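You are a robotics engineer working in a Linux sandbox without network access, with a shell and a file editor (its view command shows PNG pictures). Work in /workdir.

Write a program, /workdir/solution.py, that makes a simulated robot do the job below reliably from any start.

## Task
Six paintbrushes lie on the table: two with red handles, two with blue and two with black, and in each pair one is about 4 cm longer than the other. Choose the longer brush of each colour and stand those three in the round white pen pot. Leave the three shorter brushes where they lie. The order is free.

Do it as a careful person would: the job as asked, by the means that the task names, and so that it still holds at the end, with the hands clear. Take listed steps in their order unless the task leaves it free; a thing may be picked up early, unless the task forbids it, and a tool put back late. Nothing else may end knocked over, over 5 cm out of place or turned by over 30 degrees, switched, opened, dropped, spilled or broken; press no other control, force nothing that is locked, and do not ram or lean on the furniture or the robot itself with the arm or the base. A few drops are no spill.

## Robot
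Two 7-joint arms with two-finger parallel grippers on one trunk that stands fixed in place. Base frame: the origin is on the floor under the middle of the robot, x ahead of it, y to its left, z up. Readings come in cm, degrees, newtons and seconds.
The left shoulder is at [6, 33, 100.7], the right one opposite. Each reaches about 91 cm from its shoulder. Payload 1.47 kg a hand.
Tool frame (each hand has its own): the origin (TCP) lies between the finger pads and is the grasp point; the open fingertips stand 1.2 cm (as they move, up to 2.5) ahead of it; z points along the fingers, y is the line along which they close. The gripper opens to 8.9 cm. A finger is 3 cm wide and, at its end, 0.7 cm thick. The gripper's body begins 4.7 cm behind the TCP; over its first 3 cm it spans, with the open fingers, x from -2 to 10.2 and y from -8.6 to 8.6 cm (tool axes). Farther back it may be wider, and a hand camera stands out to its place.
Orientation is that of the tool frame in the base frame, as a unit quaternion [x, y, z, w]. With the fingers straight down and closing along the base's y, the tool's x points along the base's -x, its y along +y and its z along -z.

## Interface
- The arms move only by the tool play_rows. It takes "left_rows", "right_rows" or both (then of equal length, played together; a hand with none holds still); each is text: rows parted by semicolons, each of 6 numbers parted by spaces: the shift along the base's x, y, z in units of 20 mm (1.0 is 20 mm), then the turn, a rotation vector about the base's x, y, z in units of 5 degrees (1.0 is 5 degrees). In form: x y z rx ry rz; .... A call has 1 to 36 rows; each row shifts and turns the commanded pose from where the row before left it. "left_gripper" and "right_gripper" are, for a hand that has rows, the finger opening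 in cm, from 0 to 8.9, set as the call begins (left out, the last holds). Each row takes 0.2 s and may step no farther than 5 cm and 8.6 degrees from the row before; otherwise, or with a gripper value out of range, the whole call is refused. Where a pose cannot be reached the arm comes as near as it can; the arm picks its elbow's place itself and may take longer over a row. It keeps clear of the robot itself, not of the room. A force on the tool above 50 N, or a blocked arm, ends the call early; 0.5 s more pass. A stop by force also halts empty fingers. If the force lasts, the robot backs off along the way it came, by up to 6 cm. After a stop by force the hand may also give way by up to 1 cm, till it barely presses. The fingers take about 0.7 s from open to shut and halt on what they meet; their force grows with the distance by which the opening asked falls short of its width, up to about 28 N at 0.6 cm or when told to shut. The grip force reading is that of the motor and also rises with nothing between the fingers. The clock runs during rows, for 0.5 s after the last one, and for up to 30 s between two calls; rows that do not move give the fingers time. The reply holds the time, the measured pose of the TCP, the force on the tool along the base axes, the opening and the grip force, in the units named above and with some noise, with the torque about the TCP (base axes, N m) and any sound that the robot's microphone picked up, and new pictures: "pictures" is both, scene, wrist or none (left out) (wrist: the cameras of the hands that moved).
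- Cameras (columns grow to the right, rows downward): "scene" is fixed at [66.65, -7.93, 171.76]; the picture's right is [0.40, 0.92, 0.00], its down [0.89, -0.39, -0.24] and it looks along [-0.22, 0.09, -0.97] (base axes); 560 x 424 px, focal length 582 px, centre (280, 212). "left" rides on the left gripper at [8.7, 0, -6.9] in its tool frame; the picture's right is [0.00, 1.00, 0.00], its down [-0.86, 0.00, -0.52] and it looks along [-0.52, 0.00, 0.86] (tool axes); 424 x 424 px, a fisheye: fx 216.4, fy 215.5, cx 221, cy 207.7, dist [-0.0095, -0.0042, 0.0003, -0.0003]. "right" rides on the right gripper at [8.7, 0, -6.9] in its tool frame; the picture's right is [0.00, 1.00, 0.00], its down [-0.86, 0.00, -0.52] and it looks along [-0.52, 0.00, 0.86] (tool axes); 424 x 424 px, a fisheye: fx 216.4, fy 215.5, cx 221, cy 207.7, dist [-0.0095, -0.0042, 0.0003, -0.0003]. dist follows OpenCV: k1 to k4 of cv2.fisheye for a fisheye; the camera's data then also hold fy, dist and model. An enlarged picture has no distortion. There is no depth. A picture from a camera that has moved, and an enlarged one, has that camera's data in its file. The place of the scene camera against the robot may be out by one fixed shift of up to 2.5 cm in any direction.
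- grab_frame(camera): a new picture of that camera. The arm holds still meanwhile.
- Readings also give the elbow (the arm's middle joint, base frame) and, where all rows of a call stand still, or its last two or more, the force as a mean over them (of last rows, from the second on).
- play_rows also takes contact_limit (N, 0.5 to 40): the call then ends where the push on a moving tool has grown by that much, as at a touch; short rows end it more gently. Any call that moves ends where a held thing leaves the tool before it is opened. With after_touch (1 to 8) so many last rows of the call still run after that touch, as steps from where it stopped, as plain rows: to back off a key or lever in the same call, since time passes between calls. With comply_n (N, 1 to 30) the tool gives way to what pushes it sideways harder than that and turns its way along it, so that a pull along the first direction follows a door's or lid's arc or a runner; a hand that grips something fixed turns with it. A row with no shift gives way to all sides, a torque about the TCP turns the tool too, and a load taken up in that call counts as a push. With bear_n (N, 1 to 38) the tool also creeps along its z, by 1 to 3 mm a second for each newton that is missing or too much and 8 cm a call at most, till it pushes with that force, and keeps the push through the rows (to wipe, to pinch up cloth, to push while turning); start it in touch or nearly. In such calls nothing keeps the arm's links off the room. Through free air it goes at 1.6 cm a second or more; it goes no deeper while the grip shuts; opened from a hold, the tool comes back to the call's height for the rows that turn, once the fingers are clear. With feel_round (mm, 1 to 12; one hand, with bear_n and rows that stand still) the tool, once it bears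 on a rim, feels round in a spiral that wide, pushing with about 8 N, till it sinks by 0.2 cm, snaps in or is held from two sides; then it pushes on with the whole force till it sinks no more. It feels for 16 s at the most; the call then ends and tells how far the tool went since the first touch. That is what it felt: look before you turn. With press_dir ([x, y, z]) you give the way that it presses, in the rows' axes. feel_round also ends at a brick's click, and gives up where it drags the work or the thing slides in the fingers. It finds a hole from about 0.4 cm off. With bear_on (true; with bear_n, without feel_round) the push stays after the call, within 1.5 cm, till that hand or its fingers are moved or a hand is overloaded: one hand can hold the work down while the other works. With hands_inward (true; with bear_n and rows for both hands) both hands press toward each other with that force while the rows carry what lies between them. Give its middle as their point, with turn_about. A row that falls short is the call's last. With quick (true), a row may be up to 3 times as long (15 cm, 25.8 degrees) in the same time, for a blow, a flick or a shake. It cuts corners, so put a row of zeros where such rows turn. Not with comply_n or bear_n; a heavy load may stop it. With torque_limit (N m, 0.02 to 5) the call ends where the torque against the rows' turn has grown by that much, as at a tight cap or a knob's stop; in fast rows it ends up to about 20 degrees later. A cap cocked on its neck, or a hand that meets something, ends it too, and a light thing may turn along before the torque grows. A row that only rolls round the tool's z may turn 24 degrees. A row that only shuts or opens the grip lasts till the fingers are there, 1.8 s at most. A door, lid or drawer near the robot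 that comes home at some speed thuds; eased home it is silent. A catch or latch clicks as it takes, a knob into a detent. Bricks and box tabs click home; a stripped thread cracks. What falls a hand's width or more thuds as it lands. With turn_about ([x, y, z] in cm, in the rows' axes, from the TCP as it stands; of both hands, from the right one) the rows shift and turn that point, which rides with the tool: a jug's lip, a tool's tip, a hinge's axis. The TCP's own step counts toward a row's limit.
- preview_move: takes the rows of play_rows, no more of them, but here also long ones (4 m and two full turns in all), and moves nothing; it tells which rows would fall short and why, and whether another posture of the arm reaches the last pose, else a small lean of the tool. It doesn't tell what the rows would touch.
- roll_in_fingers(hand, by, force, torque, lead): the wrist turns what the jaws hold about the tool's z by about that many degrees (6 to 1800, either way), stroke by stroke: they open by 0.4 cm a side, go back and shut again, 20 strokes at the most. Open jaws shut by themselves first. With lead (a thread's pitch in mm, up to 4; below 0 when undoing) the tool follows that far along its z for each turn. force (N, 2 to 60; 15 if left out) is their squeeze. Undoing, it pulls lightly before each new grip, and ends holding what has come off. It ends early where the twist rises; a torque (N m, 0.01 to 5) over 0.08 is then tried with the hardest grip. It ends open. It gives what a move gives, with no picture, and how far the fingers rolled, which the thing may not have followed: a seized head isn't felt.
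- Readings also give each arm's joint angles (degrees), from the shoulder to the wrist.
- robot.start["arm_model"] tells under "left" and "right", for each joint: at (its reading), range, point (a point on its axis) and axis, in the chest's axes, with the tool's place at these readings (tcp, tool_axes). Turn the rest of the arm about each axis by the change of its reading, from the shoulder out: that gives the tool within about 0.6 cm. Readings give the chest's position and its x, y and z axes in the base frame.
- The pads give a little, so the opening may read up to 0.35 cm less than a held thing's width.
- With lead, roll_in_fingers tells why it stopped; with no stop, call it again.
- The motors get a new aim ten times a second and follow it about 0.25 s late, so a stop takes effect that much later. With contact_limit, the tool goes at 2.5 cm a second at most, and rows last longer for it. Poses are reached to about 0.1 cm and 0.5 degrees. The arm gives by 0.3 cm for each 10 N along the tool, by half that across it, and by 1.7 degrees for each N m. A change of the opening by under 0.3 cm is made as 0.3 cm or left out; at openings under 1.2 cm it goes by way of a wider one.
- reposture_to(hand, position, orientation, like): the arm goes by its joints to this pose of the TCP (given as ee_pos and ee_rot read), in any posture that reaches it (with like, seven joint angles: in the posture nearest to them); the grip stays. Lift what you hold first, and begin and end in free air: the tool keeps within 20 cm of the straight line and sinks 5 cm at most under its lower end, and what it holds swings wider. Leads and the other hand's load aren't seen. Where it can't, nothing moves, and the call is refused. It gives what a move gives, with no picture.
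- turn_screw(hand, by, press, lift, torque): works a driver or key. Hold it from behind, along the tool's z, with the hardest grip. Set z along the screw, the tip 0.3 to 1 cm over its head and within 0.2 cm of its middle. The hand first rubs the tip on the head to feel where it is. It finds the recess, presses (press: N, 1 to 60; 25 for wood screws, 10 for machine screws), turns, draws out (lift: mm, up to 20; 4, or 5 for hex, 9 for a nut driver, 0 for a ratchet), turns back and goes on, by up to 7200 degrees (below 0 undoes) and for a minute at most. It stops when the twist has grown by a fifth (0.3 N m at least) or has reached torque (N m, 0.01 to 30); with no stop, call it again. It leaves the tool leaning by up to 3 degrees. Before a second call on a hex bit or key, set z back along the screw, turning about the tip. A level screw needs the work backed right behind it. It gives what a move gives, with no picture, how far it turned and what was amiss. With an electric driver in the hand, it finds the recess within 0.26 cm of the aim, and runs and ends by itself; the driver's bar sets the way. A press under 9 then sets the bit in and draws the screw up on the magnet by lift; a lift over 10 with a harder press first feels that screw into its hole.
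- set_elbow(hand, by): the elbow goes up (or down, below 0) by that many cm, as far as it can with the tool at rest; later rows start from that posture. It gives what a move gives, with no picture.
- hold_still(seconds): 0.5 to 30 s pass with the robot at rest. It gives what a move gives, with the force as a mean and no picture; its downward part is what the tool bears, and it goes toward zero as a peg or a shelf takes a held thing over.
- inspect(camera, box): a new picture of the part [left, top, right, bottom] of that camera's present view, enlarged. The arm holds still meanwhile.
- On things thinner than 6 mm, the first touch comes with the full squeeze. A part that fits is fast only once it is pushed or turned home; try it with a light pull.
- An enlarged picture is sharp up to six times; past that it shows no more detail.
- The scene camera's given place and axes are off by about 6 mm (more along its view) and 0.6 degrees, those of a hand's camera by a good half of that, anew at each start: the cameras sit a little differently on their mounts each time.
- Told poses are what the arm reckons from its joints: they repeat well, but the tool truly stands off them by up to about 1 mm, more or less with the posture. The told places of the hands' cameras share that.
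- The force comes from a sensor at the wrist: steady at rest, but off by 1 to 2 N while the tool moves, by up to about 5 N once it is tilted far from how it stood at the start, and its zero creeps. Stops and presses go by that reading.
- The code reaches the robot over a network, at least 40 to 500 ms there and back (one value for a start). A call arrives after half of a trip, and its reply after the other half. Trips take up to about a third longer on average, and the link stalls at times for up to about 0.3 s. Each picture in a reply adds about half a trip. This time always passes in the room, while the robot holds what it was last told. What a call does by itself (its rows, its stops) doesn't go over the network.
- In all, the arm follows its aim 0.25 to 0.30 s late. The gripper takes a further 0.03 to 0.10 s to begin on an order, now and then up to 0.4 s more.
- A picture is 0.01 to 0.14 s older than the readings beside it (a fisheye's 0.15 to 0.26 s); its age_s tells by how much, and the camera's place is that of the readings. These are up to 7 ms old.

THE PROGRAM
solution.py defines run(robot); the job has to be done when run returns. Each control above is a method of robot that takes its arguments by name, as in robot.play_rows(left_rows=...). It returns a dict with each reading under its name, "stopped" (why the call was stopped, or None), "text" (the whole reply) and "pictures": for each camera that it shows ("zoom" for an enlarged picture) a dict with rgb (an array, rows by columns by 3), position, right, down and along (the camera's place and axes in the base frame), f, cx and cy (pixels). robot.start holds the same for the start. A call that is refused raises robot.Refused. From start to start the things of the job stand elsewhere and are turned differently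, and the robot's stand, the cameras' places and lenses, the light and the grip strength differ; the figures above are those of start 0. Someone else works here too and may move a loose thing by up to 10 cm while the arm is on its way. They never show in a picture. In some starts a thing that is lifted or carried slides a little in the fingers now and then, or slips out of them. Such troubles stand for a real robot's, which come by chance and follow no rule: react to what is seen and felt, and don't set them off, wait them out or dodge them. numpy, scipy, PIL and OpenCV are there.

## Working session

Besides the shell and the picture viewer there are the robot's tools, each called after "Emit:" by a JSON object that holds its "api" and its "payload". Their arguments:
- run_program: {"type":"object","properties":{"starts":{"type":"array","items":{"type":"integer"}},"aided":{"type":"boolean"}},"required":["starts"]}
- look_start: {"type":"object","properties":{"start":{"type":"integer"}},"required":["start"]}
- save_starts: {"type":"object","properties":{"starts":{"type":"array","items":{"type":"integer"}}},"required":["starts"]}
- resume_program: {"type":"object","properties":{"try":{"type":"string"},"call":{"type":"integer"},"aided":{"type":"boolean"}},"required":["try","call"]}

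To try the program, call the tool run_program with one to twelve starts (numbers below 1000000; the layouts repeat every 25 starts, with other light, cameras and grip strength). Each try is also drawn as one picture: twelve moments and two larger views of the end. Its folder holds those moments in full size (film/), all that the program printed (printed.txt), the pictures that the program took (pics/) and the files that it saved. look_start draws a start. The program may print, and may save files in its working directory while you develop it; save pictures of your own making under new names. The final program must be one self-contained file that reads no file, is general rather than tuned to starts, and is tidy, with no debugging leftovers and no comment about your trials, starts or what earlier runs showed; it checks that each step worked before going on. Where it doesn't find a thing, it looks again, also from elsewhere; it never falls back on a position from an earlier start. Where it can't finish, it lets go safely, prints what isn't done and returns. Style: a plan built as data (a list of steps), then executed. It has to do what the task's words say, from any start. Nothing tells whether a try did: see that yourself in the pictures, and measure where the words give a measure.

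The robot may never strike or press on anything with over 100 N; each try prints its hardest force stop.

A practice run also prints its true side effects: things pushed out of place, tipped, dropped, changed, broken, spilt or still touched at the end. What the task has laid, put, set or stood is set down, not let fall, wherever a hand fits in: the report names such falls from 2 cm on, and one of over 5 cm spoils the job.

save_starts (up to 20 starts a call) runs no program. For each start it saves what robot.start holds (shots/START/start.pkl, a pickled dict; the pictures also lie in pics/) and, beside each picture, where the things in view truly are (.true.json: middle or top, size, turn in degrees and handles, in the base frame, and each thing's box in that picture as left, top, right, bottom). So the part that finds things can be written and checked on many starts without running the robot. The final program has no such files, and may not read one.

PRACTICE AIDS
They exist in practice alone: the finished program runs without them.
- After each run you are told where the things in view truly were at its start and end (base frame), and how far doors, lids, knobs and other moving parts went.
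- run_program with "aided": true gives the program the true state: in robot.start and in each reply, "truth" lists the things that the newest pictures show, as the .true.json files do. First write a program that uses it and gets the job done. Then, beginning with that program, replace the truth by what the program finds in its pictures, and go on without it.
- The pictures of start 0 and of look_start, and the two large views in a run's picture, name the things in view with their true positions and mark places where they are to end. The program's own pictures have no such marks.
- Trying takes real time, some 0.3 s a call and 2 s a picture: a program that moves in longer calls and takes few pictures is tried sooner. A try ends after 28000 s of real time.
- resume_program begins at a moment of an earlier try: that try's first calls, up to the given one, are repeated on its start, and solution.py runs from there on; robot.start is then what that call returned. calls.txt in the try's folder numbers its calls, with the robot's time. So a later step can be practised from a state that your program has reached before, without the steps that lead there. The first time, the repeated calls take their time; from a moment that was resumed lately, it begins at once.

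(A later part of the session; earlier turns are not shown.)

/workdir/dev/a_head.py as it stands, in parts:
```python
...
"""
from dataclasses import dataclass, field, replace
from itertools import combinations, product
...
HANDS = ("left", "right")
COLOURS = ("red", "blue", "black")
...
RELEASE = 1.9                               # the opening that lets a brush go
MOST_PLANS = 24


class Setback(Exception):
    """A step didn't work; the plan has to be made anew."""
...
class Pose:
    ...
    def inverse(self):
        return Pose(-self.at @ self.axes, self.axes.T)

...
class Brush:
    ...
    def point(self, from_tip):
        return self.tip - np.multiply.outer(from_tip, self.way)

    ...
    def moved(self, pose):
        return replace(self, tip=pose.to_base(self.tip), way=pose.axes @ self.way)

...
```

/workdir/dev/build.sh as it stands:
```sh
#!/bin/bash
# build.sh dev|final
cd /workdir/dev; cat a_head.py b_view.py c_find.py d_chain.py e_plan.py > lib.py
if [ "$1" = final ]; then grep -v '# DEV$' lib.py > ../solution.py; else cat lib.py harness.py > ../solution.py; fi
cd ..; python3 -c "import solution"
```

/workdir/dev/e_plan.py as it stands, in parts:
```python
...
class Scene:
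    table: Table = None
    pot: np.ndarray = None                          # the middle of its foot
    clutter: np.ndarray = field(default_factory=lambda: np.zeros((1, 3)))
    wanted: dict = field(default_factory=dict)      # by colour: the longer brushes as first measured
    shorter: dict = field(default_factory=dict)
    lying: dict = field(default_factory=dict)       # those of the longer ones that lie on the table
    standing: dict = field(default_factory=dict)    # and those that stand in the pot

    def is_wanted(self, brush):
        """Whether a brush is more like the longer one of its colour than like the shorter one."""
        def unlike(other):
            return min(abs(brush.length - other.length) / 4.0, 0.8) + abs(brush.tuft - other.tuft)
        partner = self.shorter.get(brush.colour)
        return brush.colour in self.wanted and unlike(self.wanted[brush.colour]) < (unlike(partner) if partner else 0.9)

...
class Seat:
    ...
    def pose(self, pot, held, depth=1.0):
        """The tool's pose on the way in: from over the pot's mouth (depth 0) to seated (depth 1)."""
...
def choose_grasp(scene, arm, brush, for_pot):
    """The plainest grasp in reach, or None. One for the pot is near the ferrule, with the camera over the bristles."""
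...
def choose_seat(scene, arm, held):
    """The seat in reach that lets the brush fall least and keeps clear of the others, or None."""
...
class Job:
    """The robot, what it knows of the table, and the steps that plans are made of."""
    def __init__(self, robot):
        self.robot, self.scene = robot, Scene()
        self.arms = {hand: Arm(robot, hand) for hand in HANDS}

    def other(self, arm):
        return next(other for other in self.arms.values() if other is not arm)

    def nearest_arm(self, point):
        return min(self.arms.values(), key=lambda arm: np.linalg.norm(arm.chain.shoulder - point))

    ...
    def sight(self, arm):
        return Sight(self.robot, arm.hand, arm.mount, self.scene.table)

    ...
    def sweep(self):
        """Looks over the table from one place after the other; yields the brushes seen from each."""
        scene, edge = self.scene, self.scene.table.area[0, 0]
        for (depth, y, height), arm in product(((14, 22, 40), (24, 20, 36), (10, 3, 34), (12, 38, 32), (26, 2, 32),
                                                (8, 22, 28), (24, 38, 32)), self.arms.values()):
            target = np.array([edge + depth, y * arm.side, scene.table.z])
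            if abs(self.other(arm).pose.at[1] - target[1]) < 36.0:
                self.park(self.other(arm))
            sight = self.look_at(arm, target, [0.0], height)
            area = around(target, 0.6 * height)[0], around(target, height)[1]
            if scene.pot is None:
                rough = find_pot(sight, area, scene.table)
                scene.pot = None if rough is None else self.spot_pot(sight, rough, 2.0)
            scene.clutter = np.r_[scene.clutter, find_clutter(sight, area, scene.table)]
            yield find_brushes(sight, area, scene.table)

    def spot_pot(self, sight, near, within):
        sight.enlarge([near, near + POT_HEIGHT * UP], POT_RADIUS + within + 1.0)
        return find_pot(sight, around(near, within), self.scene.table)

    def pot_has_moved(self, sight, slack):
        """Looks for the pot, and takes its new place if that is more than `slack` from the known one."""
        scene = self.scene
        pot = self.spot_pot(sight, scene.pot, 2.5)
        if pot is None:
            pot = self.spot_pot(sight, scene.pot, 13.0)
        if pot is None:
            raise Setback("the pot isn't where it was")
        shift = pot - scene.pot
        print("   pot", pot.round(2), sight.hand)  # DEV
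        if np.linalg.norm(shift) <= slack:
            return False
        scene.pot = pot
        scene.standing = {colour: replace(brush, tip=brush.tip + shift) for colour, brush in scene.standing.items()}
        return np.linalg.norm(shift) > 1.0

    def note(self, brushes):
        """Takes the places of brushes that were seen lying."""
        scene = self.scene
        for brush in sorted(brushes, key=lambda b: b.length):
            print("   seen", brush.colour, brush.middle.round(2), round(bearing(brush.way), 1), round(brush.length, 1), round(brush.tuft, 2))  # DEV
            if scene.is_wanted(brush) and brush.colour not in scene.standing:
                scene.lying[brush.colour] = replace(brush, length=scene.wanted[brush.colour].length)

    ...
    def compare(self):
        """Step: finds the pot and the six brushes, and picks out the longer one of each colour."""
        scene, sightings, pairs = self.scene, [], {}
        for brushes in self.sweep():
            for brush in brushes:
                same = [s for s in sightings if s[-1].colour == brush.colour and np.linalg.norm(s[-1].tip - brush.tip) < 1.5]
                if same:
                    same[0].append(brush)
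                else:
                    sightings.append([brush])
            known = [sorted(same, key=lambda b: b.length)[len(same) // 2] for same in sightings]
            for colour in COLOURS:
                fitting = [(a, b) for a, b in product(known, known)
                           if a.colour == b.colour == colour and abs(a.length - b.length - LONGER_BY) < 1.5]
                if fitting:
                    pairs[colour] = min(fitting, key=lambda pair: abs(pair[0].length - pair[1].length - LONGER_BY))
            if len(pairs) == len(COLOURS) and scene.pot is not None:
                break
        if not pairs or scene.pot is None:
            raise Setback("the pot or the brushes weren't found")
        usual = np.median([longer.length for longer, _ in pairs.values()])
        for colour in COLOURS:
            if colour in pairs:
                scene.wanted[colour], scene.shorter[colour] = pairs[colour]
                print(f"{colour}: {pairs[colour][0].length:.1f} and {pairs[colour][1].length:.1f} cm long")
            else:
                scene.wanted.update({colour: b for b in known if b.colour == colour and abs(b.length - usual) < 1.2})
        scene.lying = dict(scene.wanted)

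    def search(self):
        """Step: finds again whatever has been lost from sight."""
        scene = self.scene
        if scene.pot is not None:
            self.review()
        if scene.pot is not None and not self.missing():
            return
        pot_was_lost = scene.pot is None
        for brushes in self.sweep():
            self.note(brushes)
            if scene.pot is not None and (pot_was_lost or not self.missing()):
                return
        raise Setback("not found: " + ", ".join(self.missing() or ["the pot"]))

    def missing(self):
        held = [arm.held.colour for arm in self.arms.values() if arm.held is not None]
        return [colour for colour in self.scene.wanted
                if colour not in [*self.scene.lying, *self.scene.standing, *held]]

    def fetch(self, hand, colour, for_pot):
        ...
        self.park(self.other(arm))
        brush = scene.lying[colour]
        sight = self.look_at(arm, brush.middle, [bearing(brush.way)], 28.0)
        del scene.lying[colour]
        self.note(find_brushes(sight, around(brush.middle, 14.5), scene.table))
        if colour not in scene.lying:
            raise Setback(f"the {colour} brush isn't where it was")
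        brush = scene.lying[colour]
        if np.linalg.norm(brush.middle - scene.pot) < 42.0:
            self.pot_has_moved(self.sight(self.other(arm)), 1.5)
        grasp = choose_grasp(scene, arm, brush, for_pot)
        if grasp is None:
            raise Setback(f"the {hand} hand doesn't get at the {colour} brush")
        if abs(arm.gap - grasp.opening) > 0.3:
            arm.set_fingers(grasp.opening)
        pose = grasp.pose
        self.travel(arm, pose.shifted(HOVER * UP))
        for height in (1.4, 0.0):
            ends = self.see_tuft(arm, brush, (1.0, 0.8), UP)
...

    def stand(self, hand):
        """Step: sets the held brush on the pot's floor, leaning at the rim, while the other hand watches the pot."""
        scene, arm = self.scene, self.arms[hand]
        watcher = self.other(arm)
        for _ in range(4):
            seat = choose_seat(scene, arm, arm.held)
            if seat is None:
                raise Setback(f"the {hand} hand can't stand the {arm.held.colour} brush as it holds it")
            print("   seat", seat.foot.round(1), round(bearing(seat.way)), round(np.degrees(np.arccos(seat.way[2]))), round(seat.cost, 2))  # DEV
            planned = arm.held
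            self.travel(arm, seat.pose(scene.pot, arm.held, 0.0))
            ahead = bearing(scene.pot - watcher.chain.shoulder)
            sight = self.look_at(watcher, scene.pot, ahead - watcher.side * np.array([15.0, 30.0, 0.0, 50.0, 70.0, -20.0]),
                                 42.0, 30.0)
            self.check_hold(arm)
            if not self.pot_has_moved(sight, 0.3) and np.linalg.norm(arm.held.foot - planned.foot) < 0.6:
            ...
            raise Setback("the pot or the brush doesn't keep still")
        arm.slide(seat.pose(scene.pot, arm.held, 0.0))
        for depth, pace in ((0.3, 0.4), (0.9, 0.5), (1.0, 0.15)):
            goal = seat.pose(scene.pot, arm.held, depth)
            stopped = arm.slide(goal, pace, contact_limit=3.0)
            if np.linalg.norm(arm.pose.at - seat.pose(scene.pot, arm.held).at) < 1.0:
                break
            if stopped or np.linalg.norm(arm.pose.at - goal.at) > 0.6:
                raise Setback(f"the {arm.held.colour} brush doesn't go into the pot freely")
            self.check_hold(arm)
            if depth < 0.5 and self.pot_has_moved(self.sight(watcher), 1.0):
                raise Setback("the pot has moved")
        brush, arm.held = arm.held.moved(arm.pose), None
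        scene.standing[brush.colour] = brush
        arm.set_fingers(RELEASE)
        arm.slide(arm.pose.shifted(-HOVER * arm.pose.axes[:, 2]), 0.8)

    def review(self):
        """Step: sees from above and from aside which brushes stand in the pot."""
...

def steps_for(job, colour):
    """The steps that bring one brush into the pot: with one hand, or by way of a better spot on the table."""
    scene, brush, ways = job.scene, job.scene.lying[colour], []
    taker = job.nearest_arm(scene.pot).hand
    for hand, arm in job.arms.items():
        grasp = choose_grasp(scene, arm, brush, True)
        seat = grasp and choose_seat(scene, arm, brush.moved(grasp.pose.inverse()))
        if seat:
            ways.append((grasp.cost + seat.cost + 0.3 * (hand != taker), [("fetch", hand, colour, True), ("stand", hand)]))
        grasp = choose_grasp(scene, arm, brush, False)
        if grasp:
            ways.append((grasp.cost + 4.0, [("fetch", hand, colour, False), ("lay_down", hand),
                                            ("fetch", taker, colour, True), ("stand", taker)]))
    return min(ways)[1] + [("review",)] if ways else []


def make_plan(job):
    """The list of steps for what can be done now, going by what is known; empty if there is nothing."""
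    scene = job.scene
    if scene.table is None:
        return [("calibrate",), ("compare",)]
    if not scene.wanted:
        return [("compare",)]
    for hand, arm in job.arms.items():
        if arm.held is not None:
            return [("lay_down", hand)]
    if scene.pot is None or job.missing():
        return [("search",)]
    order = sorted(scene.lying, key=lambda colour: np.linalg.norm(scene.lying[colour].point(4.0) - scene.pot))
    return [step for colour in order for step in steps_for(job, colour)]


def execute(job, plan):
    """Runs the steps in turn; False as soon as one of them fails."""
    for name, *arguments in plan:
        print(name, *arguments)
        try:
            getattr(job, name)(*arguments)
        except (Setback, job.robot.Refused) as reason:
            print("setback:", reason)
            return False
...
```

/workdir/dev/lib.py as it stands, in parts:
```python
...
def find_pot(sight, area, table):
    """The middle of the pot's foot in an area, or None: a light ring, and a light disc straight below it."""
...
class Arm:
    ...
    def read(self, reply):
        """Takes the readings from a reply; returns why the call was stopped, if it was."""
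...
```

```bash
cd /workdir && head -70 runs/007_start0/log.txt | cut -c1-220; ls runs/007_start0 runs/007_start0/pics | head -80
```

```text
calibrate
      . 1.8 play_r l [36.49, 14.25, 109.89] 2.38 [0.0, -0.1, -0.1] [55, -24, -18, 118, -7, 86, -141]  
      . 3.9 play_r r [34.66, -18.16, 114.85] 2.38 [-0.1, 0.0, -0.1] [65, -32, -25, 113, -13, 96, -138]  
      . 5.8 repost l [60.07, 26.02, 104.71] 2.38 [-0.3, 0.1, 0.0] [6, 13, 2, 87, 0, 79, -133]  
      . 8.1 repost r [60.02, -26.06, 104.68] 2.38 [0.0, -0.1, 0.4] [6, 13, 2, 87, 0, 80, -133]  
      . 9.9 repost l [58.27, 19.39, 107.29] 2.38 [0.0, 0.2, 0.1] [6, -6, 3, 115, 22, 48, -92]  
      . 11.6 repost l [53.94, 23.98, 107.64] 2.38 [0.4, 0.1, 0.1] [8, -25, 3, 144, 44, 17, -51]  
      . 13.3 repost r [58.26, -19.42, 107.28] 2.38 [0.1, 0.5, 0.0] [7, -6, 3, 116, 23, 48, -92]  
      . 14.9 repost r [53.95, -23.96, 107.68] 2.38 [-0.3, 0.4, -0.2] [8, -25, 3, 144, 45, 17, -52]  
      . 17.2 repost l [55.02, 22.04, 107.76] 2.38 [0.0, -0.3, 0.2] [11, 1, 3, 99, -1, 75, 14]  
      . 19.4 repost r [54.99, -22.06, 107.64] 2.38 [-0.1, 0.2, 0.1] [10, 0, 3, 100, -1, 75, 13]  
compare
      . 21.9 repost l [53.11, 21.98, 108.96] 2.38 [0.2, 0.0, -0.2] [11, -2, 3, 99, 0, 79, 13]  
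      . 32.2 repost r [53.08, -21.95, 108.94] 2.38 [-0.4, 0.5, 0.0] [11, -1, 3, 99, -1, 80, 14]  
red: 22.6 and 18.4 cm long
blue: 22.6 and 18.3 cm long
black: 23.4 and 18.3 cm long
fetch right black True
      . 44.6 repost l [37.97, 41.99, 114.34] 2.38 [-0.1, -0.2, 0.1] [-25, -37, -10, 128, 28, 81, -80]  
      . 47.3 repost r [50.05, 6.4, 97.28] 2.38 [-0.2, 0.0, 0.2] [44, 25, -2, 83, -2, 73, 111]  
   seen black [53.1  -1.43 76.62] -68.1 22.8 2.88
setback: the pot isn't where it was
back_off
      . 51.7 hold_s r [50.05, 6.39, 97.29] 2.38 [-0.2, 0.2, 0.1] [44, 24, -2, 83, -2, 73, 111]  
      . 53.3 hold_s r [50.05, 6.39, 97.29] 2.38 [-0.1, 0.1, 0.2] [44, 24, -2, 83, -2, 73, 111]  
fetch right black True
      . 58.9 repost r [49.9, 6.58, 97.27] 2.38 [-0.2, 0.0, 0.2] [44, 24, -2, 83, -2, 73, 112]  
   seen blue [65.91 10.7  76.62] -97.7 22.4 2.96
   seen black [53.06 -1.42 76.62] -68.0 22.9 2.92
setback: the pot isn't where it was
back_off
      . 63.5 hold_s r [49.91, 6.57, 97.27] 2.38 [-0.3, -0.1, 0.2] [44, 24, -2, 83, -2, 73, 112]  
      . 65.1 hold_s r [49.91, 6.57, 97.27] 2.38 [-0.3, 0.0, 0.3] [44, 24, -2, 83, -2, 73, 112]  
fetch right black True
      . 70.6 repost r [49.91, 6.57, 97.27] 2.38 [-0.4, 0.0, 0.3] [44, 24, -2, 83, -2, 73, 112]  
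   seen blue [65.91 10.7  76.62] -97.6 22.4 2.92
   seen black [53.05 -1.42 76.62] -68.1 22.8 2.88
setback: the pot isn't where it was
back_off
      . 76.1 hold_s r [49.91, 6.57, 97.27] 2.38 [-0.4, 0.0, 0.3] [44, 24, -2, 83, -2, 73, 112]  
      . 77.7 hold_s r [49.91, 6.57, 97.27] 2.38 [-0.3, -0.1, 0.1] [44, 24, -2, 83, -2, 73, 112]  
fetch right black True
      . 83.6 repost r [49.91, 6.57, 97.27] 2.38 [-0.4, -0.1, 0.1] [44, 24, -2, 83, -2, 73, 112]  
   seen blue [65.91 10.71 76.62] -97.7 22.4 2.92
   seen black [53.13 -1.51 76.62] -68.3 22.7 2.92
setback: the pot isn't where it was
back_off
      . 88.6 hold_s r [49.91, 6.57, 97.27] 2.38 [-0.3, 0.0, 0.2] [44, 24, -2, 83, -2, 73, 112]  
      . 90.1 hold_s r [49.91, 6.57, 97.27] 2.38 [-0.3, 0.0, 0.3] [44, 24, -2, 83, -2, 73, 112]  
fetch right black True
      . 96.1 repost r [49.91, 6.57, 97.27] 2.38 [-0.3, 0.0, 0.3] [44, 24, -2, 83, -2, 73, 112]  
   seen blue [65.91 10.69 76.62] -97.6 22.4 2.92
   seen black [53.1  -1.48 76.62] -68.1 22.7 2.88
setback: the pot isn't where it was
back_off
      . 102.0 hold_s r [49.91, 6.57, 97.27] 2.38 [-0.3, 0.0, 0.2] [44, 24, -2, 83, -2, 73, 112]  
      . 103.6 hold_s r [49.91, 6.57, 97.27] 2.38 [-0.4, -0.1, 0.3] [44, 24, -2, 83, -2, 73, 112]  
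fetch right black True
      . 109.2 repost r [49.91, 6.57, 97.27] 2.38 [-0.4, 0.0, 0.2] [44, 24, -2, 83, -2, 73, 112]  
   seen blue [65.91 10.7  76.62] -97.7 22.4 2.95
   seen black [53.09 -1.47 76.62] -68.1 22.8 2.92
setback: the pot isn't where it was
back_off
      . 114.4 hold_s r [49.91, 6.57, 97.27] 2.38 [-0.3, 0.0, 0.3] [44, 24, -2, 83, -2, 73, 112]  
      . 116.1 hold_s r [49.91, 6.57, 97.27] 2.38 [-0.4, 0.0, 0.2] [44, 24, -2, 83, -2, 73, 112]  
fetch right black True
      . 121.4 repost r [49.91, 6.57, 97.27] 2.38 [-0.4, 0.0, 0.3] [44, 24, -2, 83, -2, 73, 112]  
   seen blue [65.91 10.68 76.62] -97.7 22.4 2.96
   seen black [53.1  -1.46 76.62] -68.2 22.7 2.88
setback: the pot isn't where it was
runs/007_start0:
calls.txt
film
film.png
log.txt
pics
printed.txt
solution.py

runs/007_start0/pics:
000_left.json
000_left.png
000_right.json
000_right.png
000_scene.json
000_scene.png
005_left.json
005_left.png
007_right.json
007_right.png
011_left.json
011_left.png
014_right.json
014_right.png
017_left.json
017_left.png
019_right.json
019_right.png
021_left.json
021_left.png
022_zoom.json
022_zoom.png
024_zoom.json
024_zoom.png
025_zoom.json
025_zoom.png
026_zoom.json
026_zoom.png
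027_zoom.json
027_zoom.png
028_zoom.json
028_zoom.png
029_zoom.json
029_zoom.png
030_zoom.json
030_zoom.png
031_zoom.json
031_zoom.png
032_zoom.json
032_zoom.png
033_zoom.json
033_zoom.png
034_zoom.json
034_zoom.png
035_zoom.json
035_zoom.png
036_zoom.json
036_zoom.png
037_zoom.json
037_zoom.png
038_zoom.json
038_zoom.png
039_zoom.json
039_zoom.png
040_zoom.json
040_zoom.png
041_zoom.json
041_zoom.png
042_zoom.json
042_zoom.png
043_zoom.json
043_zoom.png
044_zoom.json
044_zoom.png
045_zoom.json
045_zoom.png
047_zoom.json
047_zoom.png
048_zoom.json
048_zoom.png
```

```bash
cd /workdir && ls runs/007_start0/pics/*_left.png | head -8; cat dev/mont.py; f=$(ls runs/007_start0/pics/*_left.png | sed -n 6p); python3 dev/mont.py /tmp/m.png 2 $f runs/007_start0/pics/000_scene.png
```

```text
runs/007_start0/pics/000_left.png
runs/007_start0/pics/005_left.png
runs/007_start0/pics/011_left.png
runs/007_start0/pics/017_left.png
runs/007_start0/pics/021_left.png
runs/007_start0/pics/096_left.png
runs/007_start0/pics/116_left.png
runs/007_start0/pics/139_left.png
import sys,cv2,numpy as np
def mont(ims,cols,out=None):
    h=max(m.shape[0] for m in ims);w=max(m.shape[1] for m in ims)
    ims=[cv2.copyMakeBorder(m,0,h-m.shape[0],0,w-m.shape[1],0) for m in ims]
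    while len(ims)%cols: ims.append(np.zeros_like(ims[0]))
    r=np.vstack([np.hstack(ims[i:i+cols]) for i in range(0,len(ims),cols)])
    if out: cv2.imwrite(out,r)
    return r
if __name__=='__main__':
    mont([cv2.imread(f) for f in sys.argv[3:]],int(sys.argv[2]),sys.argv[1])
```

View /tmp/m.png

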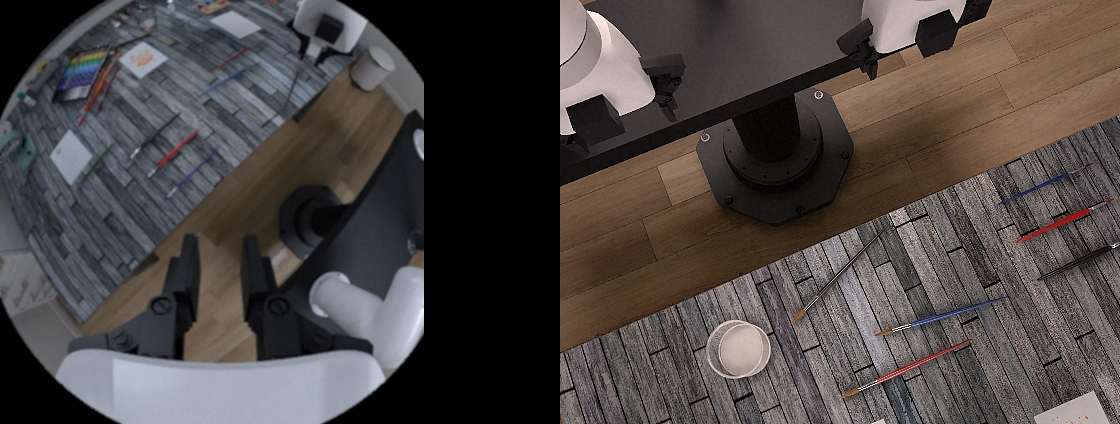

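```bash
cd /workdir && python3 - <<'EOF'
import re
p='dev/e_plan.py'; s=open(p).read()
def rep(a,b):
    global s
    assert s.count(a)==1,(s.count(a),a)
    s=s.replace(a,b)
rep('''    pot: np.ndarray = None                          # the middle of its foot
''','''    pot: np.ndarray = None                          # the middle of its foot, as last seen
    pot_lost: bool = True
''')
rep('''        for (depth, y, height), arm in product(((14, 22, 40), (24, 20, 36), (10, 3, 34), (12, 38, 32), (26, 2, 32),
                                                (8, 22, 28), (24, 38, 32)), self.arms.values()):
''','''        free = [arm for arm in self.arms.values() if arm.held is None]
        for (depth, y, height), arm in product(((14, 22, 40), (24, 20, 36), (10, 3, 34), (12, 38, 32), (26, 2, 32),
                                                (8, 22, 28), (24, 38, 32), (16, -14, 40)), free):
''')
rep('''            if scene.pot is None:
                rough = find_pot(sight, area, scene.table)
                scene.pot = None if rough is None else self.spot_pot(sight, rough, 2.0)
''','''            if scene.pot_lost:
                rough = find_pot(sight, area, scene.table)
                scene.take_pot(None if rough is None else self.spot_pot(sight, rough, 2.0))
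''')
a=s.index('    def pot_has_moved'); b=s.index('    def note(')
s=s[:a]+'''    def follow_pot(self, sight, slack):
        """Looks for the pot and takes its new place if it is over `slack` off; returns how far it is off, if seen."""
        scene = self.scene
        for within in (2.5, 13.0):
            pot = self.spot_pot(sight, scene.pot, within)
            if pot is not None:
                print("   pot", pot.round(2), sight.hand)  # DEV
                off = np.linalg.norm(pot - scene.pot)
                scene.take_pot(pot if off > slack else scene.pot)
                return off
        return None

    def pot_has_moved(self, sight, slack):
        """As follow_pot, from a sight that has to show the pot."""
        off = self.follow_pot(sight, slack)
        if off is None:
            self.scene.pot_lost = True
            raise Setback("the pot isn't to be seen where it was")
        return off > 1.0

'''+s[b:]
rep('''    def is_wanted(self, brush):''','''    def take_pot(self, place):
        """Takes the pot's place, if there is one; what stands in the pot has moved along."""
        if place is not None:
            self.standing = {colour: replace(b, tip=b.tip + place - self.pot) for colour, b in self.standing.items()}
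            self.pot, self.pot_lost = place, False

    def is_wanted(self, brush):''')
rep('''            if len(pairs) == len(COLOURS) and scene.pot is not None:
                break
        if not pairs or scene.pot is None:''','''            if len(pairs) == len(COLOURS) and not scene.pot_lost:
                break
        if not pairs or scene.pot_lost:''')
a=s.index('    def search('); b=s.index('    def missing(')
s=s[:a]+'''    def search_pot(self):
        """Step: finds the pot again."""
        if not any(not self.scene.pot_lost for _ in self.sweep()):
            raise Setback("the pot wasn't found")

    def search_brushes(self):
        """Step: finds again the brushes that have been lost from sight, on the table or in the pot."""
        for count, brushes in enumerate(self.sweep(), 1):
            self.note(brushes)
            if self.missing() and count == len(HANDS):
                self.review()
            if not self.missing():
                return
        raise Setback("not found: the longer " + " and ".join(self.missing()) + " brush")

'''+s[b:]
rep('''        if np.linalg.norm(brush.middle - scene.pot) < 42.0:
            self.pot_has_moved(self.sight(self.other(arm)), 1.5)
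''','''        if np.linalg.norm(brush.middle - scene.pot) < 42.0 and self.follow_pot(sight, 1.5) is None:
            self.follow_pot(self.sight(self.other(arm)), 1.5)
''')
rep('''        self.robot, self.scene = robot, Scene()
''','''        self.robot, self.scene, self.failures = robot, Scene(), Counter()
''')
a=s.index('def steps_for(')
s=s[:a]+'''def steps_for(job, colour):
    """The steps that bring one brush into the pot: with one hand, or by way of a better spot on the table."""
    scene, brush, ways = job.scene, job.scene.lying[colour], []
    taker = job.nearest_arm(scene.pot).hand
    for hand, arm in job.arms.items():
        grasp = choose_grasp(scene, arm, brush, True)
        seat = grasp and choose_seat(scene, arm, brush.moved(grasp.pose.inverse()))
        if seat:
            ways.append((grasp.cost + seat.cost + 0.3 * (hand != taker),
                         [("fetch", hand, colour, True), ("stand", hand, colour)]))
        grasp = choose_grasp(scene, arm, brush, False)
        if grasp:
            ways.append((grasp.cost + 4.0, [("fetch", hand, colour, False), ("lay_down", hand),
                                            ("fetch", taker, colour, True), ("stand", taker, colour)]))
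    ways = [(cost + sum(max(job.failures[step] - 1, 0) for step in steps), steps) for cost, steps in ways
            if all(job.failures[step] < MOST_FAILURES for step in steps)]
    return min(ways)[1] + [("review",)] if ways else []


def make_plan(job):
    """The list of steps for what can be done now, going by what is known; empty if there is nothing."""
    scene, failures = job.scene, job.failures
    if scene.table is None:
        return [("calibrate",), ("compare",)]
    if not scene.wanted:
        return [("compare",)]
    for hand, arm in job.arms.items():
        if arm.held is not None:
            stand = ("stand", hand, arm.held.colour)
            hopeful = not scene.pot_lost and failures[stand] % 2 and choose_seat(scene, arm, arm.held)
            return [stand, ("review",)] if hopeful else [("lay_down", hand)]
    if scene.pot_lost:
        return [("search_pot",)]
    order = sorted(scene.lying, key=lambda colour: np.linalg.norm(scene.lying[colour].point(4.0) - scene.pot))
    search = [("search_brushes",)] if job.missing() else []
    if search and not failures[search[0]]:
        return search
    return [step for colour in order for step in steps_for(job, colour)] or search


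def execute(job, plan):
    """Runs the steps in turn; False as soon as one of them fails."""
    for step in plan:
        print(*step)
        try:
            getattr(job, step[0])(*step[1:])
        except (Setback, job.robot.Refused) as reason:
            print("setback:", reason)
            job.failures[step] += 1
            return False
    return True


def run(robot):
    job = Job(robot)
    for _ in range(MOST_PLANS):
        plan = make_plan(job)
        if not plan or job.failures[plan[0]] >= MOST_FAILURES:
            break
        if not execute(job, plan) and job.scene.pot is not None:
            execute(job, [("back_off",)])
    if job.scene.table is not None:
        execute(job, [("lay_down", hand) for hand, arm in job.arms.items() if arm.held is not None])
        execute(job, [("withdraw",)])
    undone = [colour for colour in COLOURS if colour not in job.scene.standing]
    for colour in undone:
        print(f"not done: the longer {colour} brush doesn't stand in the pot")
    if not undone:
        print("done: the three longer brushes stand in the pot")
'''
rep('''    def stand(self, hand):''','''    def stand(self, hand, colour):''')
s=s.replace('''can't stand the {arm.held.colour} brush''','''can't stand the {colour} brush''').replace('''f"the {arm.held.colour} brush doesn't go into''','''f"the {colour} brush doesn't go into''')
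open(p,'w').write(s)
p='dev/a_head.py'; s=open(p).read()
rep('from dataclasses','from collections import Counter\nfrom dataclasses')
rep('MOST_PLANS = 24\n','MOST_PLANS = 30\nMOST_FAILURES = 6                           # of one and the same step\n')
open(p,'w').write(s)
EOF
dev/build.sh dev
```

```text
(no output)
```

Emit:
{"api": "run_program", "payload": {"starts": [0], "aided": true}}

```text
start 0: the program ran to its end; ended at 431 s after 399 calls; force stops 0; side effects: none; picture: runs/008_start0/film.png
truly, at the start (base frame, cm): art brush middle [71.0, 2.2, 76.5], turned -91.0 degrees; pen pot middle [58.2, -20.2, 80.9], turned -166.0 degrees; art brush middle [65.9, 10.7, 76.5], turned -98.0 degrees; art brush middle [53.1, -1.5, 76.5], turned -68.0 degrees; blue paintbrush middle [53.0, 36.8, 76.3], turned 0.0 degrees
truly, at the end (base frame, cm): art brush middle [61.3, -19.6, 85.7], turned 15.0 degrees; pen pot middle [58.5, -20.4, 80.9], turned -165.0 degrees; art brush middle [61.0, -18.9, 85.8], turned 19.0 degrees; art brush middle [61.4, -20.4, 85.8], turned 10.0 degrees; blue paintbrush middle [53.0, 36.8, 76.3], turned 0.0 degrees; red paintbrush middle [60.0, 36.8, 76.4], turned 0.0 degrees
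truly, parts that move: spray button slides from 0 (shut) to 5 (open) mm: -0 at the start, -0 to -0 on the way, -0 at the end
setback: it found no way there; nothing moved | setback: it found no way there; nothing moved | setback: the red brush has shifted in the fingers | setback: it found no way there; nothing moved | setback: it found no way there; nothing moved | setback: the right hand finds no place to look from | setback: the right hand finds no place to look from | done: the three longer brushes stand in the pot | cpu 48
```

```bash
cd /workdir && sed -n '18,400p' runs/008_start0/log.txt | cut -c1-170 | sed 's/^      //' | head -190
```

```text
fetch right black True
. 45.9 repost l [37.97, 41.94, 114.06] 2.38 [0.1, 0.1, -0.1] [-28, -37, -8, 129, 30, 82, -83]  
. 48.6 repost r [50.13, 6.17, 97.06] 2.38 [-0.3, 0.0, 0.6] [44, 25, -2, 84, -2, 73, 111]  
   seen black [53.13 -1.46 76.42] -68.3 22.7 2.92
. 52.7 repost r [54.49, -4.92, 84.72] 2.38 [-0.5, -0.4, 0.3] [38, 26, -6, 103, -6, 53, 105]  
   tuft shift [-0.01  0.19  0.  ] cost 1.15
. 55.7 play_r r [54.51, -4.64, 80.12] 2.38 [-0.3, 0.2, 0.2] [38, 31, -6, 104, -6, 47, 106]  
   tuft shift [-0.04  0.03  0.  ] cost 1.15
. 57.1 play_r r [54.43, -4.61, 79.41] 2.38 [-0.2, 0.0, 0.3] [38, 31, -6, 104, -6, 46, 105]  
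. 60.2 play_r r [54.41, -4.65, 78.72] 2.38 [-0.2, 0.0, 1.0] [38, 32, -6, 105, -6, 45, 106] stopped in row 13 (right hand): the force on the tool changed by as much 
   touch [-0.03 -0.    0.  ]
. 61.8 play_r r [54.41, -4.65, 78.71] 0.94 [-0.2, -0.1, 0.5] [38, 32, -6, 105, -6, 45, 106]  
. 64.1 play_r r [54.43, -4.65, 84.72] 0.94 [-0.3, 0.0, 0.3] [38, 26, -6, 103, -6, 53, 105]  
    T [53.1, -1.5, 82.5] -68.0 0 [82.0, 83.0] inhand [-3.7, 0.1, 1.7] [0.99, -0.01, 0.14]
   hold slid -0.02 tuft 3.04 2.92 gap 0.94 [-4.04  0.    1.75]
stand right black
   seat [-2.8 -0.7  0.6] 14 32 0.81
. 67.0 repost r [62.79, -8.86, 92.34] 0.94 [-0.2, 0.8, -0.4] [24, 14, -1, 120, -4, 13, 53]  
setback: it found no way there; nothing moved
back_off
. 68.7 hold_s r [62.79, -8.85, 92.33] 0.94 [-0.3, 0.4, 0.1] [24, 14, -1, 120, -4, 13, 53]  
. 70.3 hold_s r [62.79, -8.85, 92.33] 0.94 [-0.2, 0.3, 0.0] [24, 14, -1, 120, -4, 13, 53]  
stand right black
   seat [-2.8 -0.7  0.6] 14 32 0.81
setback: it found no way there; nothing moved
back_off
. 72.9 hold_s r [62.79, -8.85, 92.33] 0.94 [-0.2, 0.4, 0.0] [24, 14, -1, 120, -4, 13, 53]  
. 74.4 hold_s r [62.79, -8.85, 92.33] 0.94 [-0.3, 0.4, 0.1] [24, 14, -1, 120, -4, 13, 53]  
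lay_down right
. 77.9 repost r [55.46, 8.71, 84.8] 0.94 [-0.1, 0.2, -0.1] [36, 38, 3, 86, 5, 52, -55]  
. 81.4 play_r r [55.42, 8.62, 79.48] 0.94 [0.1, 0.3, -0.1] [35, 42, 4, 87, 6, 46, -56]  
. 85.0 play_r r [55.45, 8.68, 78.73] 0.94 [0.1, 0.3, 0.6] [36, 43, 4, 87, 5, 45, -55] stopped in row 15 (right hand): the force on the tool changed by as much as wa
. 86.6 play_r r [55.44, 8.68, 78.73] 2.41 [0.0, 0.3, 0.2] [36, 43, 4, 87, 5, 45, -55]  
. 88.2 play_r r [55.47, 8.61, 84.72] 2.41 [-0.2, 0.1, -0.1] [35, 38, 4, 86, 5, 52, -54]  
fetch right red True
. 97.6 repost r [60.56, 5.99, 98.89] 2.41 [-0.1, 0.2, 0.2] [35, 39, -4, 60, 10, 77, 120]  
   seen red [71.02  2.06 76.42] -90.3 22.4 2.96
   pot [ 58.54 -20.2   76.07] left
. 101.0 repost r [70.83, -1.48, 84.59] 2.41 [-0.2, 0.4, -0.1] [28, 60, -4, 47, 2, 70, 116]  
   tuft shift [-0.09  0.18 -0.  ] cost 0.53
. 103.9 play_r r [70.75, -1.47, 79.94] 2.41 [-0.2, 0.3, 0.0] [28, 62, -4, 51, 2, 64, 116]  
   tuft shift [ 0.02  0.1  -0.  ] cost 0.53
. 105.3 play_r r [70.74, -1.22, 79.29] 2.41 [-0.1, 0.0, 0.2] [28, 62, -4, 50, 2, 64, 116]  
. 108.5 play_r r [70.78, -1.24, 78.64] 2.41 [-0.5, 0.0, 0.9] [28, 63, -4, 50, 2, 63, 116] stopped in row 13 (right hand): the force on the tool changed by as much a
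   touch [-0.01  0.04  0.08]
. 110.2 play_r r [70.78, -1.24, 78.63] 0.94 [-0.2, 0.2, 0.2] [28, 63, -4, 50, 2, 63, 116]  
. 112.4 play_r r [70.77, -1.27, 84.62] 0.94 [-0.1, 0.1, -0.1] [28, 60, -4, 46, 2, 70, 116]  
    T [71.0, 2.2, 82.3] -91.0 4 [80.9, 83.6] inhand [-3.5, -0.0, 2.3] [1.0, 0.01, -0.07]
   hold slid -0.2 tuft 3.32 2.96 gap 0.94 [-3.73  0.    2.22]
stand right red
   seat [-2.8 -0.7  0.6] 14 32 0.8
. 114.3 repost r [68.02, -2.55, 98.0] 0.94 [-0.2, 0.4, -0.3] [29, 48, -5, 45, 2, 83, 116]  
. 116.4 repost r [72.83, -9.77, 99.23] 0.94 [-0.4, 0.1, -0.1] [22, 26, -3, 91, 1, 33, 58]  
. 118.9 repost r [64.34, -18.78, 102.06] 0.94 [-0.6, 0.6, 0.0] [30, 3, -18, 136, -6, -17, 6]  
. 120.9 repost l [36.65, 13.29, 107.01] 2.38 [0.3, -0.1, 0.2] [25, -51, -3, 156, 37, 42, -59]  
    T [64.5, -18.8, 97.9] 14.0 62 [87.7, 108.0] inhand [-3.4, 0.1, 2.3] [1.0, -0.01, -0.07]
   hold slid 0.08 tuft 3.24 2.96 gap 0.94 [-3.93  0.    2.22]
   pot [ 58.34 -20.2   76.07] left
. 122.4 play_r r [64.33, -18.68, 101.9] 0.94 [-0.8, 0.3, 0.0] [29, 4, -17, 136, -7, -18, 6]  
. 124.8 play_r r [63.53, -18.93, 98.56] 0.94 [-0.4, 0.5, 0.1] [29, 7, -17, 139, -6, -24, 6]  
    T [63.6, -19.0, 94.4] 14.0 62 [84.2, 104.6] inhand [-3.5, 0.1, 2.3] [1.0, -0.01, -0.07]
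   hold slid 0.02 tuft 3.28 2.96 gap 0.94 [-3.85  0.    2.22]
   pot [ 58.34 -20.3   76.07] left
. 128.9 play_r r [61.82, -19.38, 91.8] 0.94 [-0.5, 0.6, 0.0] [28, 16, -16, 143, -6, -37, 8]  
    T [61.9, -19.5, 87.6] 14.0 62 [77.4, 97.8] inhand [-3.5, 0.1, 2.3] [1.0, -0.01, -0.07]
. 130.3 hold_s r [61.81, -19.39, 91.87] 0.94 [-0.5, 0.6, 0.0] [28, 16, -16, 143, -6, -37, 8]  
setback: the red brush has shifted in the fingers
back_off
. 131.9 hold_s r [61.81, -19.39, 91.87] 0.94 [-0.5, 0.6, 0.1] [28, 16, -16, 143, -6, -37, 8]  
. 133.5 hold_s r [61.81, -19.39, 91.87] 0.94 [-0.6, 0.6, 0.0] [28, 16, -16, 143, -6, -37, 8]  
. 136.7 play_r r [61.84, -19.33, 101.92] 0.94 [-0.6, 0.5, 0.1] [31, -1, -16, 142, 2, -18, -2]  
stand right red
   seat [-2.8 -0.7  0.6] 14 32 0.8
. 138.7 repost r [64.28, -18.73, 101.88] 0.94 [-0.8, 0.5, 0.0] [29, 4, -16, 136, -3, -18, 4]  
. 140.1 repost l [32.87, 16.95, 106.95] 2.38 [-0.1, -0.3, 0.5] [19, -66, -7, 164, 36, 50, -62]  
    T [64.4, -18.8, 97.8] 14.0 63 [87.6, 108.0] inhand [-3.4, 0.1, 2.3] [1.0, -0.0, -0.09]
   hold slid 0.12 tuft 3.24 2.96 gap 0.94 [-3.83  0.    2.22]
   pot [ 58.44 -20.3   76.07] left
. 141.6 play_r r [64.26, -18.71, 101.91] 0.94 [-0.7, 0.5, 0.0] [29, 4, -16, 136, -3, -18, 4]  
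. 144.1 play_r r [63.47, -18.97, 98.46] 0.94 [-0.6, 0.3, -0.1] [27, 7, -15, 139, -7, -24, 7]  
    T [63.6, -19.1, 94.4] 15.0 63 [84.1, 104.6] inhand [-3.4, 0.2, 2.2] [1.0, -0.01, -0.09]
   hold slid -0.0 tuft 3.24 2.96 gap 0.94 [-3.71  0.    2.22]
    T [63.6, -19.1, 94.3] 14.0 63 [84.1, 104.5] inhand [-3.5, 0.2, 2.3] [1.0, 0.0, -0.09]
   pot [ 58.34 -20.3   76.07] left
. 148.2 play_r r [61.78, -19.45, 91.71] 0.94 [-0.7, 0.6, 0.3] [27, 16, -15, 143, -5, -37, 7]  
    T [62.0, -19.5, 87.6] 14.0 63 [77.4, 97.8] inhand [-3.4, 0.1, 2.3] [1.0, -0.0, -0.09]
   hold slid 0.2 tuft 3.68 2.96 gap 0.94 [-3.71  0.    2.22]
. 151.0 play_r r [61.45, -19.39, 90.71] 0.94 [0.0, 0.9, 2.2] [26, 18, -14, 144, -6, -39, 7]  
. 152.6 play_r r [61.42, -19.46, 90.65] 1.91 [-0.7, 0.9, 0.2] [26, 18, -14, 144, -6, -40, 7]  
. 154.9 play_r r [56.47, -20.63, 93.68] 1.91 [-0.6, 0.8, 0.1] [28, 5, -15, 155, -3, -37, 2]  
review
. 157.1 repost l [38.04, 42.07, 114.09] 2.38 [0.2, -0.4, -0.2] [-28, -36, -8, 128, 30, 82, -83]  
. 158.9 repost r [60.4, -20.09, 96.66] 1.91 [-0.4, 0.3, 0.1] [28, -1, -15, 137, -1, 3, 1]  
. 160.5 repost r [57.82, -20.75, 103.64] 1.91 [-0.4, 0.2, 0.1] [19, -6, -5, 120, -1, 43, 1]  
. 162.1 repost r [48.61, -22.54, 113.4] 1.91 [-0.2, 0.0, 0.5] [14, -11, 0, 103, 0, 82, 0]  
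    T [61.1, -19.5, 85.7] 13.0 53 [76.4, 95.0]
   pot [ 58.24 -20.2   76.07] right
. 164.3 repost r [35.65, -30.14, 110.94] 1.91 [-0.3, 0.4, 0.1] [3, -57, -4, 145, 8, 66, -25]  
   standing? red 686 1.0 0.96
   stands red [ 61.1 -19.6  85.7] 12 54 [-3.6 -0.8  0.4]
fetch right blue True
. 170.3 repost r [52.24, -13.55, 115.05] 1.91 [0.1, 0.4, -0.1] [20, -8, -1, 102, 9, 70, 54]  
. 172.8 repost r [57.52, 13.51, 99.74] 1.91 [-0.3, 0.4, 0.2] [41, 40, -3, 59, 11, 72, 134]  
   seen blue [65.85 10.63 76.42] -97.5 22.5 2.92
   pot [ 58.54 -20.2   76.07] left
. 176.6 play_r r [57.51, 13.5, 99.75] 2.41 [0.0, 0.5, 0.1] [41, 40, -3, 59, 11, 72, 134]  
. 177.9 repost r [65.27, 6.25, 84.55] 2.41 [0.6, -0.4, -0.1] [36, 63, -7, 40, 6, 77, 129]  
   tuft shift [-0.    0.18 -0.  ] cost 0.4
. 180.8 play_r r [65.24, 6.48, 79.9] 2.41 [-0.1, -0.1, 0.2] [35, 65, -3, 44, 3, 71, 130]  
   tuft shift [ 0.04  0.09 -0.  ] cost 0.4
. 182.2 play_r r [65.37, 6.69, 79.35] 2.41 [0.0, 0.1, 0.2] [35, 65, -3, 45, 3, 70, 130]  
. 185.8 play_r r [65.37, 6.49, 78.54] 2.41 [-0.1, 0.0, 0.9] [35, 66, -3, 44, 3, 70, 130] stopped in row 15 (right hand): the force on the tool changed by as much as
   touch [ 0.05 -0.1  -0.03]
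. 187.6 play_r r [65.37, 6.49, 78.54] 0.94 [-0.2, 0.1, 0.2] [35, 66, -3, 44, 3, 70, 130]  
. 189.8 play_r r [65.39, 6.52, 84.45] 0.94 [-0.1, 0.0, 0.0] [35, 64, -3, 38, 3, 78, 130]  
    T [66.0, 10.7, 82.4] -97.0 0 [81.9, 82.9] inhand [-4.2, -0.1, 2.0] [1.0, -0.01, 0.0]
   hold slid -0.02 tuft 3.12 2.92 gap 0.94 [-4.53  0.    2.11]
stand right blue
   seat [-2.5  1.3  0.6] 14 25 1.46
. 192.1 repost r [60.31, 3.16, 98.06] 0.94 [0.1, -0.3, 0.7] [36, 40, -4, 59, 2, 82, 130]  
. 194.3 repost r [68.05, -4.07, 98.46] 0.94 [-0.4, 0.5, 0.1] [26, 21, -2, 100, 4, 26, 64]  
setback: it found no way there; nothing moved
back_off
. 196.0 hold_s r [68.05, -4.03, 98.44] 0.94 [-0.3, 0.4, 0.1] [26, 21, -2, 100, 4, 26, 64]  
. 197.6 hold_s r [68.05, -4.03, 98.44] 0.94 [-0.4, 0.5, 0.0] [26, 21, -2, 100, 4, 26, 64]  
stand right blue
   seat [-2.5  1.3  0.6] 14 25 1.46
setback: it found no way there; nothing moved
back_off
. 200.2 hold_s r [68.05, -4.03, 98.44] 0.94 [-0.4, 0.5, 0.1] [26, 21, -2, 100, 4, 26, 64]  
. 201.8 hold_s r [68.05, -4.03, 98.44] 0.94 [-0.4, 0.4, 0.0] [26, 21, -2, 100, 4, 26, 64]  
lay_down right
. 204.7 repost r [66.29, -2.6, 100.94] 0.94 [-0.4, 0.6, 0.0] [26, 28, 0, 78, 1, 58, -14]  
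. 207.1 repost r [61.7, -4.39, 105.02] 0.94 [-0.3, -0.1, 0.0] [25, 34, 4, 56, -2, 90, -92]  
. 208.5 repost r [64.45, -2.96, 84.6] 0.94 [-0.1, 0.0, 0.0] [24, 44, 5, 73, -4, 63, -91]  
. 211.9 play_r r [64.44, -2.99, 79.3] 0.94 [0.0, 0.0, 0.1] [24, 48, 5, 76, -4, 56, -90]  
. 215.7 play_r r [64.44, -2.95, 78.55] 0.94 [0.1, -0.1, 0.4] [24, 49, 5, 76, -5, 56, -90] stopped in row 15 (right hand): the force on the tool changed by as much a
. 217.4 play_r r [64.44, -2.96, 78.57] 2.45 [-0.4, -0.3, 0.9] [24, 49, 5, 75, -4, 56, -90]  
. 219.0 play_r r [64.41, -3.05, 84.54] 2.45 [0.0, -0.2, -0.1] [23, 44, 6, 73, -4, 63, -91]  
fetch left blue True
. 223.1 repost r [64.4, -3.0, 91.06] 2.45 [-0.3, -0.5, 0.3] [23, 41, 6, 68, -4, 72, -91]  
. 224.7 repost r [56.53, -30.82, 107.52] 2.45 [0.0, 0.0, 0.0] [0, 2, -2, 99, 13, 76, -86]  
. 226.4 repost r [37.98, -42.03, 114.09] 2.45 [-0.1, 0.5, -0.3] [-29, -37, -8, 129, 30, 82, -83]  
. 229.8 repost l [60.58, 26.44, 113.65] 2.38 [0.1, -0.1, 0.2] [-1, 7, 1, 85, 18, 79, 36]  
. 233.1 repost l [64.2, -10.74, 99.72] 2.38 [0.0, -0.6, 0.5] [37, 50, -4, 42, 9, 77, 154]  
   seen blue [66.65 -6.68 76.42] 119.7 22.3 2.96
   pot [ 58.34 -20.2   76.07] left
. 236.9 repost l [64.97, -3.46, 84.45] 2.38 [-0.1, -0.2, -0.4] [34, 54, -4, 56, 3, 70, 150]  
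   tuft shift [ 0.02 -0.12 -0.  ] cost 0.0
. 239.6 play_r l [64.74, -3.89, 79.99] 2.38 [0.0, -0.1, 0.7] [34, 57, -4, 58, 4, 65, 150]  
   tuft shift [ 0.01  0.03 -0.  ] cost 0.0
. 240.9 play_r l [65.0, -3.58, 79.37] 2.38 [-0.1, -0.3, 0.7] [34, 58, -4, 58, 4, 64, 150]  
. 244.4 play_r l [64.92, -3.77, 78.54] 2.38 [-0.2, 0.2, 1.4] [34, 59, -4, 58, 4, 64, 150] stopped in row 14 (left hand): the force on the tool changed by as much as
   touch [ 0.01 -0.09 -0.03]
. 246.2 play_r l [64.92, -3.77, 78.53] 0.94 [-0.1, 0.1, 0.6] [34, 59, -4, 58, 4, 64, 150]  
. 248.4 play_r l [64.92, -3.76, 84.52] 0.94 [0.0, -0.1, 0.2] [34, 55, -4, 54, 4, 71, 150]  
    T [66.6, -6.8, 82.5] 120.0 0 [82.0, 83.0] inhand [-3.5, -0.0, 2.0] [1.0, -0.01, 0.0]
   hold slid 0.0 tuft 3.08 2.96 gap 0.94 [-3.66  0.    2.09]
stand left blue
   seat [-1.9  2.1  0.6] -91 25 2.13
. 251.2 repost l [52.18, 4.09, 119.99] 0.94 [0.0, 0.1, 0.1] [35, 29, -6, 38, 3, 114, 150]  
. 254.3 repost l [57.5, -15.02, 104.86] 0.94 [-0.3, -0.3, 0.4] [21, 39, 23, 60, 17, 69, 34]  
. 257.4 repost l [56.7, -24.6, 102.32] 0.94 [0.0, -0.4, -0.1] [2, 51, 59, 82, 26, 24, -80]  
setback: the right hand finds no place to look from
back_off
. 259.9 hold_s r [37.97, -42.02, 114.11] 2.45 [-0.3, 0.4, -0.1] [-28, -37, -8, 129, 30, 82, -83]  
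. 261.6 hold_s r [37.97, -42.01, 114.11] 2.45 [-0.3, 0.3, 0.0] [-28, -37, -8, 129, 30, 82, -83]  
stand left blue
   seat [-1.9  2.1  0.6] -91 25 2.13
. 263.5 repost l [56.71, -24.59, 102.32] 0.94 [-0.1, -0.1, 0.1] [2, 51, 59, 82, 26, 24, -80]  
setback: the right hand finds no place to look from
back_off
. 266.1 hold_s r [37.97, -42.01, 114.11] 2.45 [-0.3, 0.5, 0.0] [-28, -37, -8, 129, 30, 82, -83]  
. 267.6 hold_s r [37.97, -42.02, 114.11] 2.45 [-0.2, 0.5, 0.0] [-28, -37, -8, 129, 30, 82, -83]  
lay_down left
. 271.8 repost l [56.6, -14.96, 104.51] 0.94 [-0.2, -0.2, 0.1] [20, 38, 24, 63, 16, 68, 34]  
. 274.9 repost l [51.71, 4.88, 120.04] 0.94 [0.0, 0.0, 0.0] [32, 25, -1, 44, 0, 112, 151]  
. 276.6 repost l [64.43, -2.99, 84.58] 0.94 [-0.1, -0.1, 0.6] [33, 52, -2, 59, 2, 69, 151]  
. 280.0 play_r l [64.48, -3.06, 79.45] 0.94 [-0.2, 0.3, 1.3] [33, 56, -2, 62, 2, 63, 151]  
. 283.8 play_r l [64.46, -3.05, 78.53] 0.94 [-0.7, -0.2, 1.1] [33, 56, -2, 62, 2, 62, 151] stopped in row 16 (left hand): the force on the tool changed by as much a
. 285.4 play_r l [64.46, -3.04, 78.55] 2.41 [-0.4, 0.1, 1.1] [33, 56, -2, 62, 2, 62, 151]  
. 287.2 play_r l [64.48, -3.0, 84.49] 2.41 [0.0, -0.4, 0.4] [33, 52, -3, 59, 2, 69, 151]  
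fetch right blue True
. 293.3 repost l [59.58, 29.31, 106.22] 2.41 [0.0, -0.6, 0.8] [2, 8, -5, 94, 16, 75, 34]  
. 296.4 repost l [38.0, 41.99, 114.07] 2.41 [0.2, -0.4, 0.4] [-28, -37, -8, 129, 30, 82, -82]  
. 298.2 repost r [55.95, -34.41, 115.17] 2.45 [-0.2, 0.3, 0.2] [-10, 3, 0, 85, 16, 89, -93]  
. 300.1 repost r [67.51, -14.17, 105.08] 2.45 [-0.3, 0.1, 0.0] [14, 43, 4, 42, 0, 96, -103]  
. 301.1 repost r [70.39, -13.39, 97.16] 2.45 [-0.6, 0.4, 0.3] [14, 49, 4, 45, 0, 88, -103]  
   seen blue [66.09 -5.73 76.42] 119.9 22.6 2.92
   pot [ 58.24 -20.1   76.07] right
```

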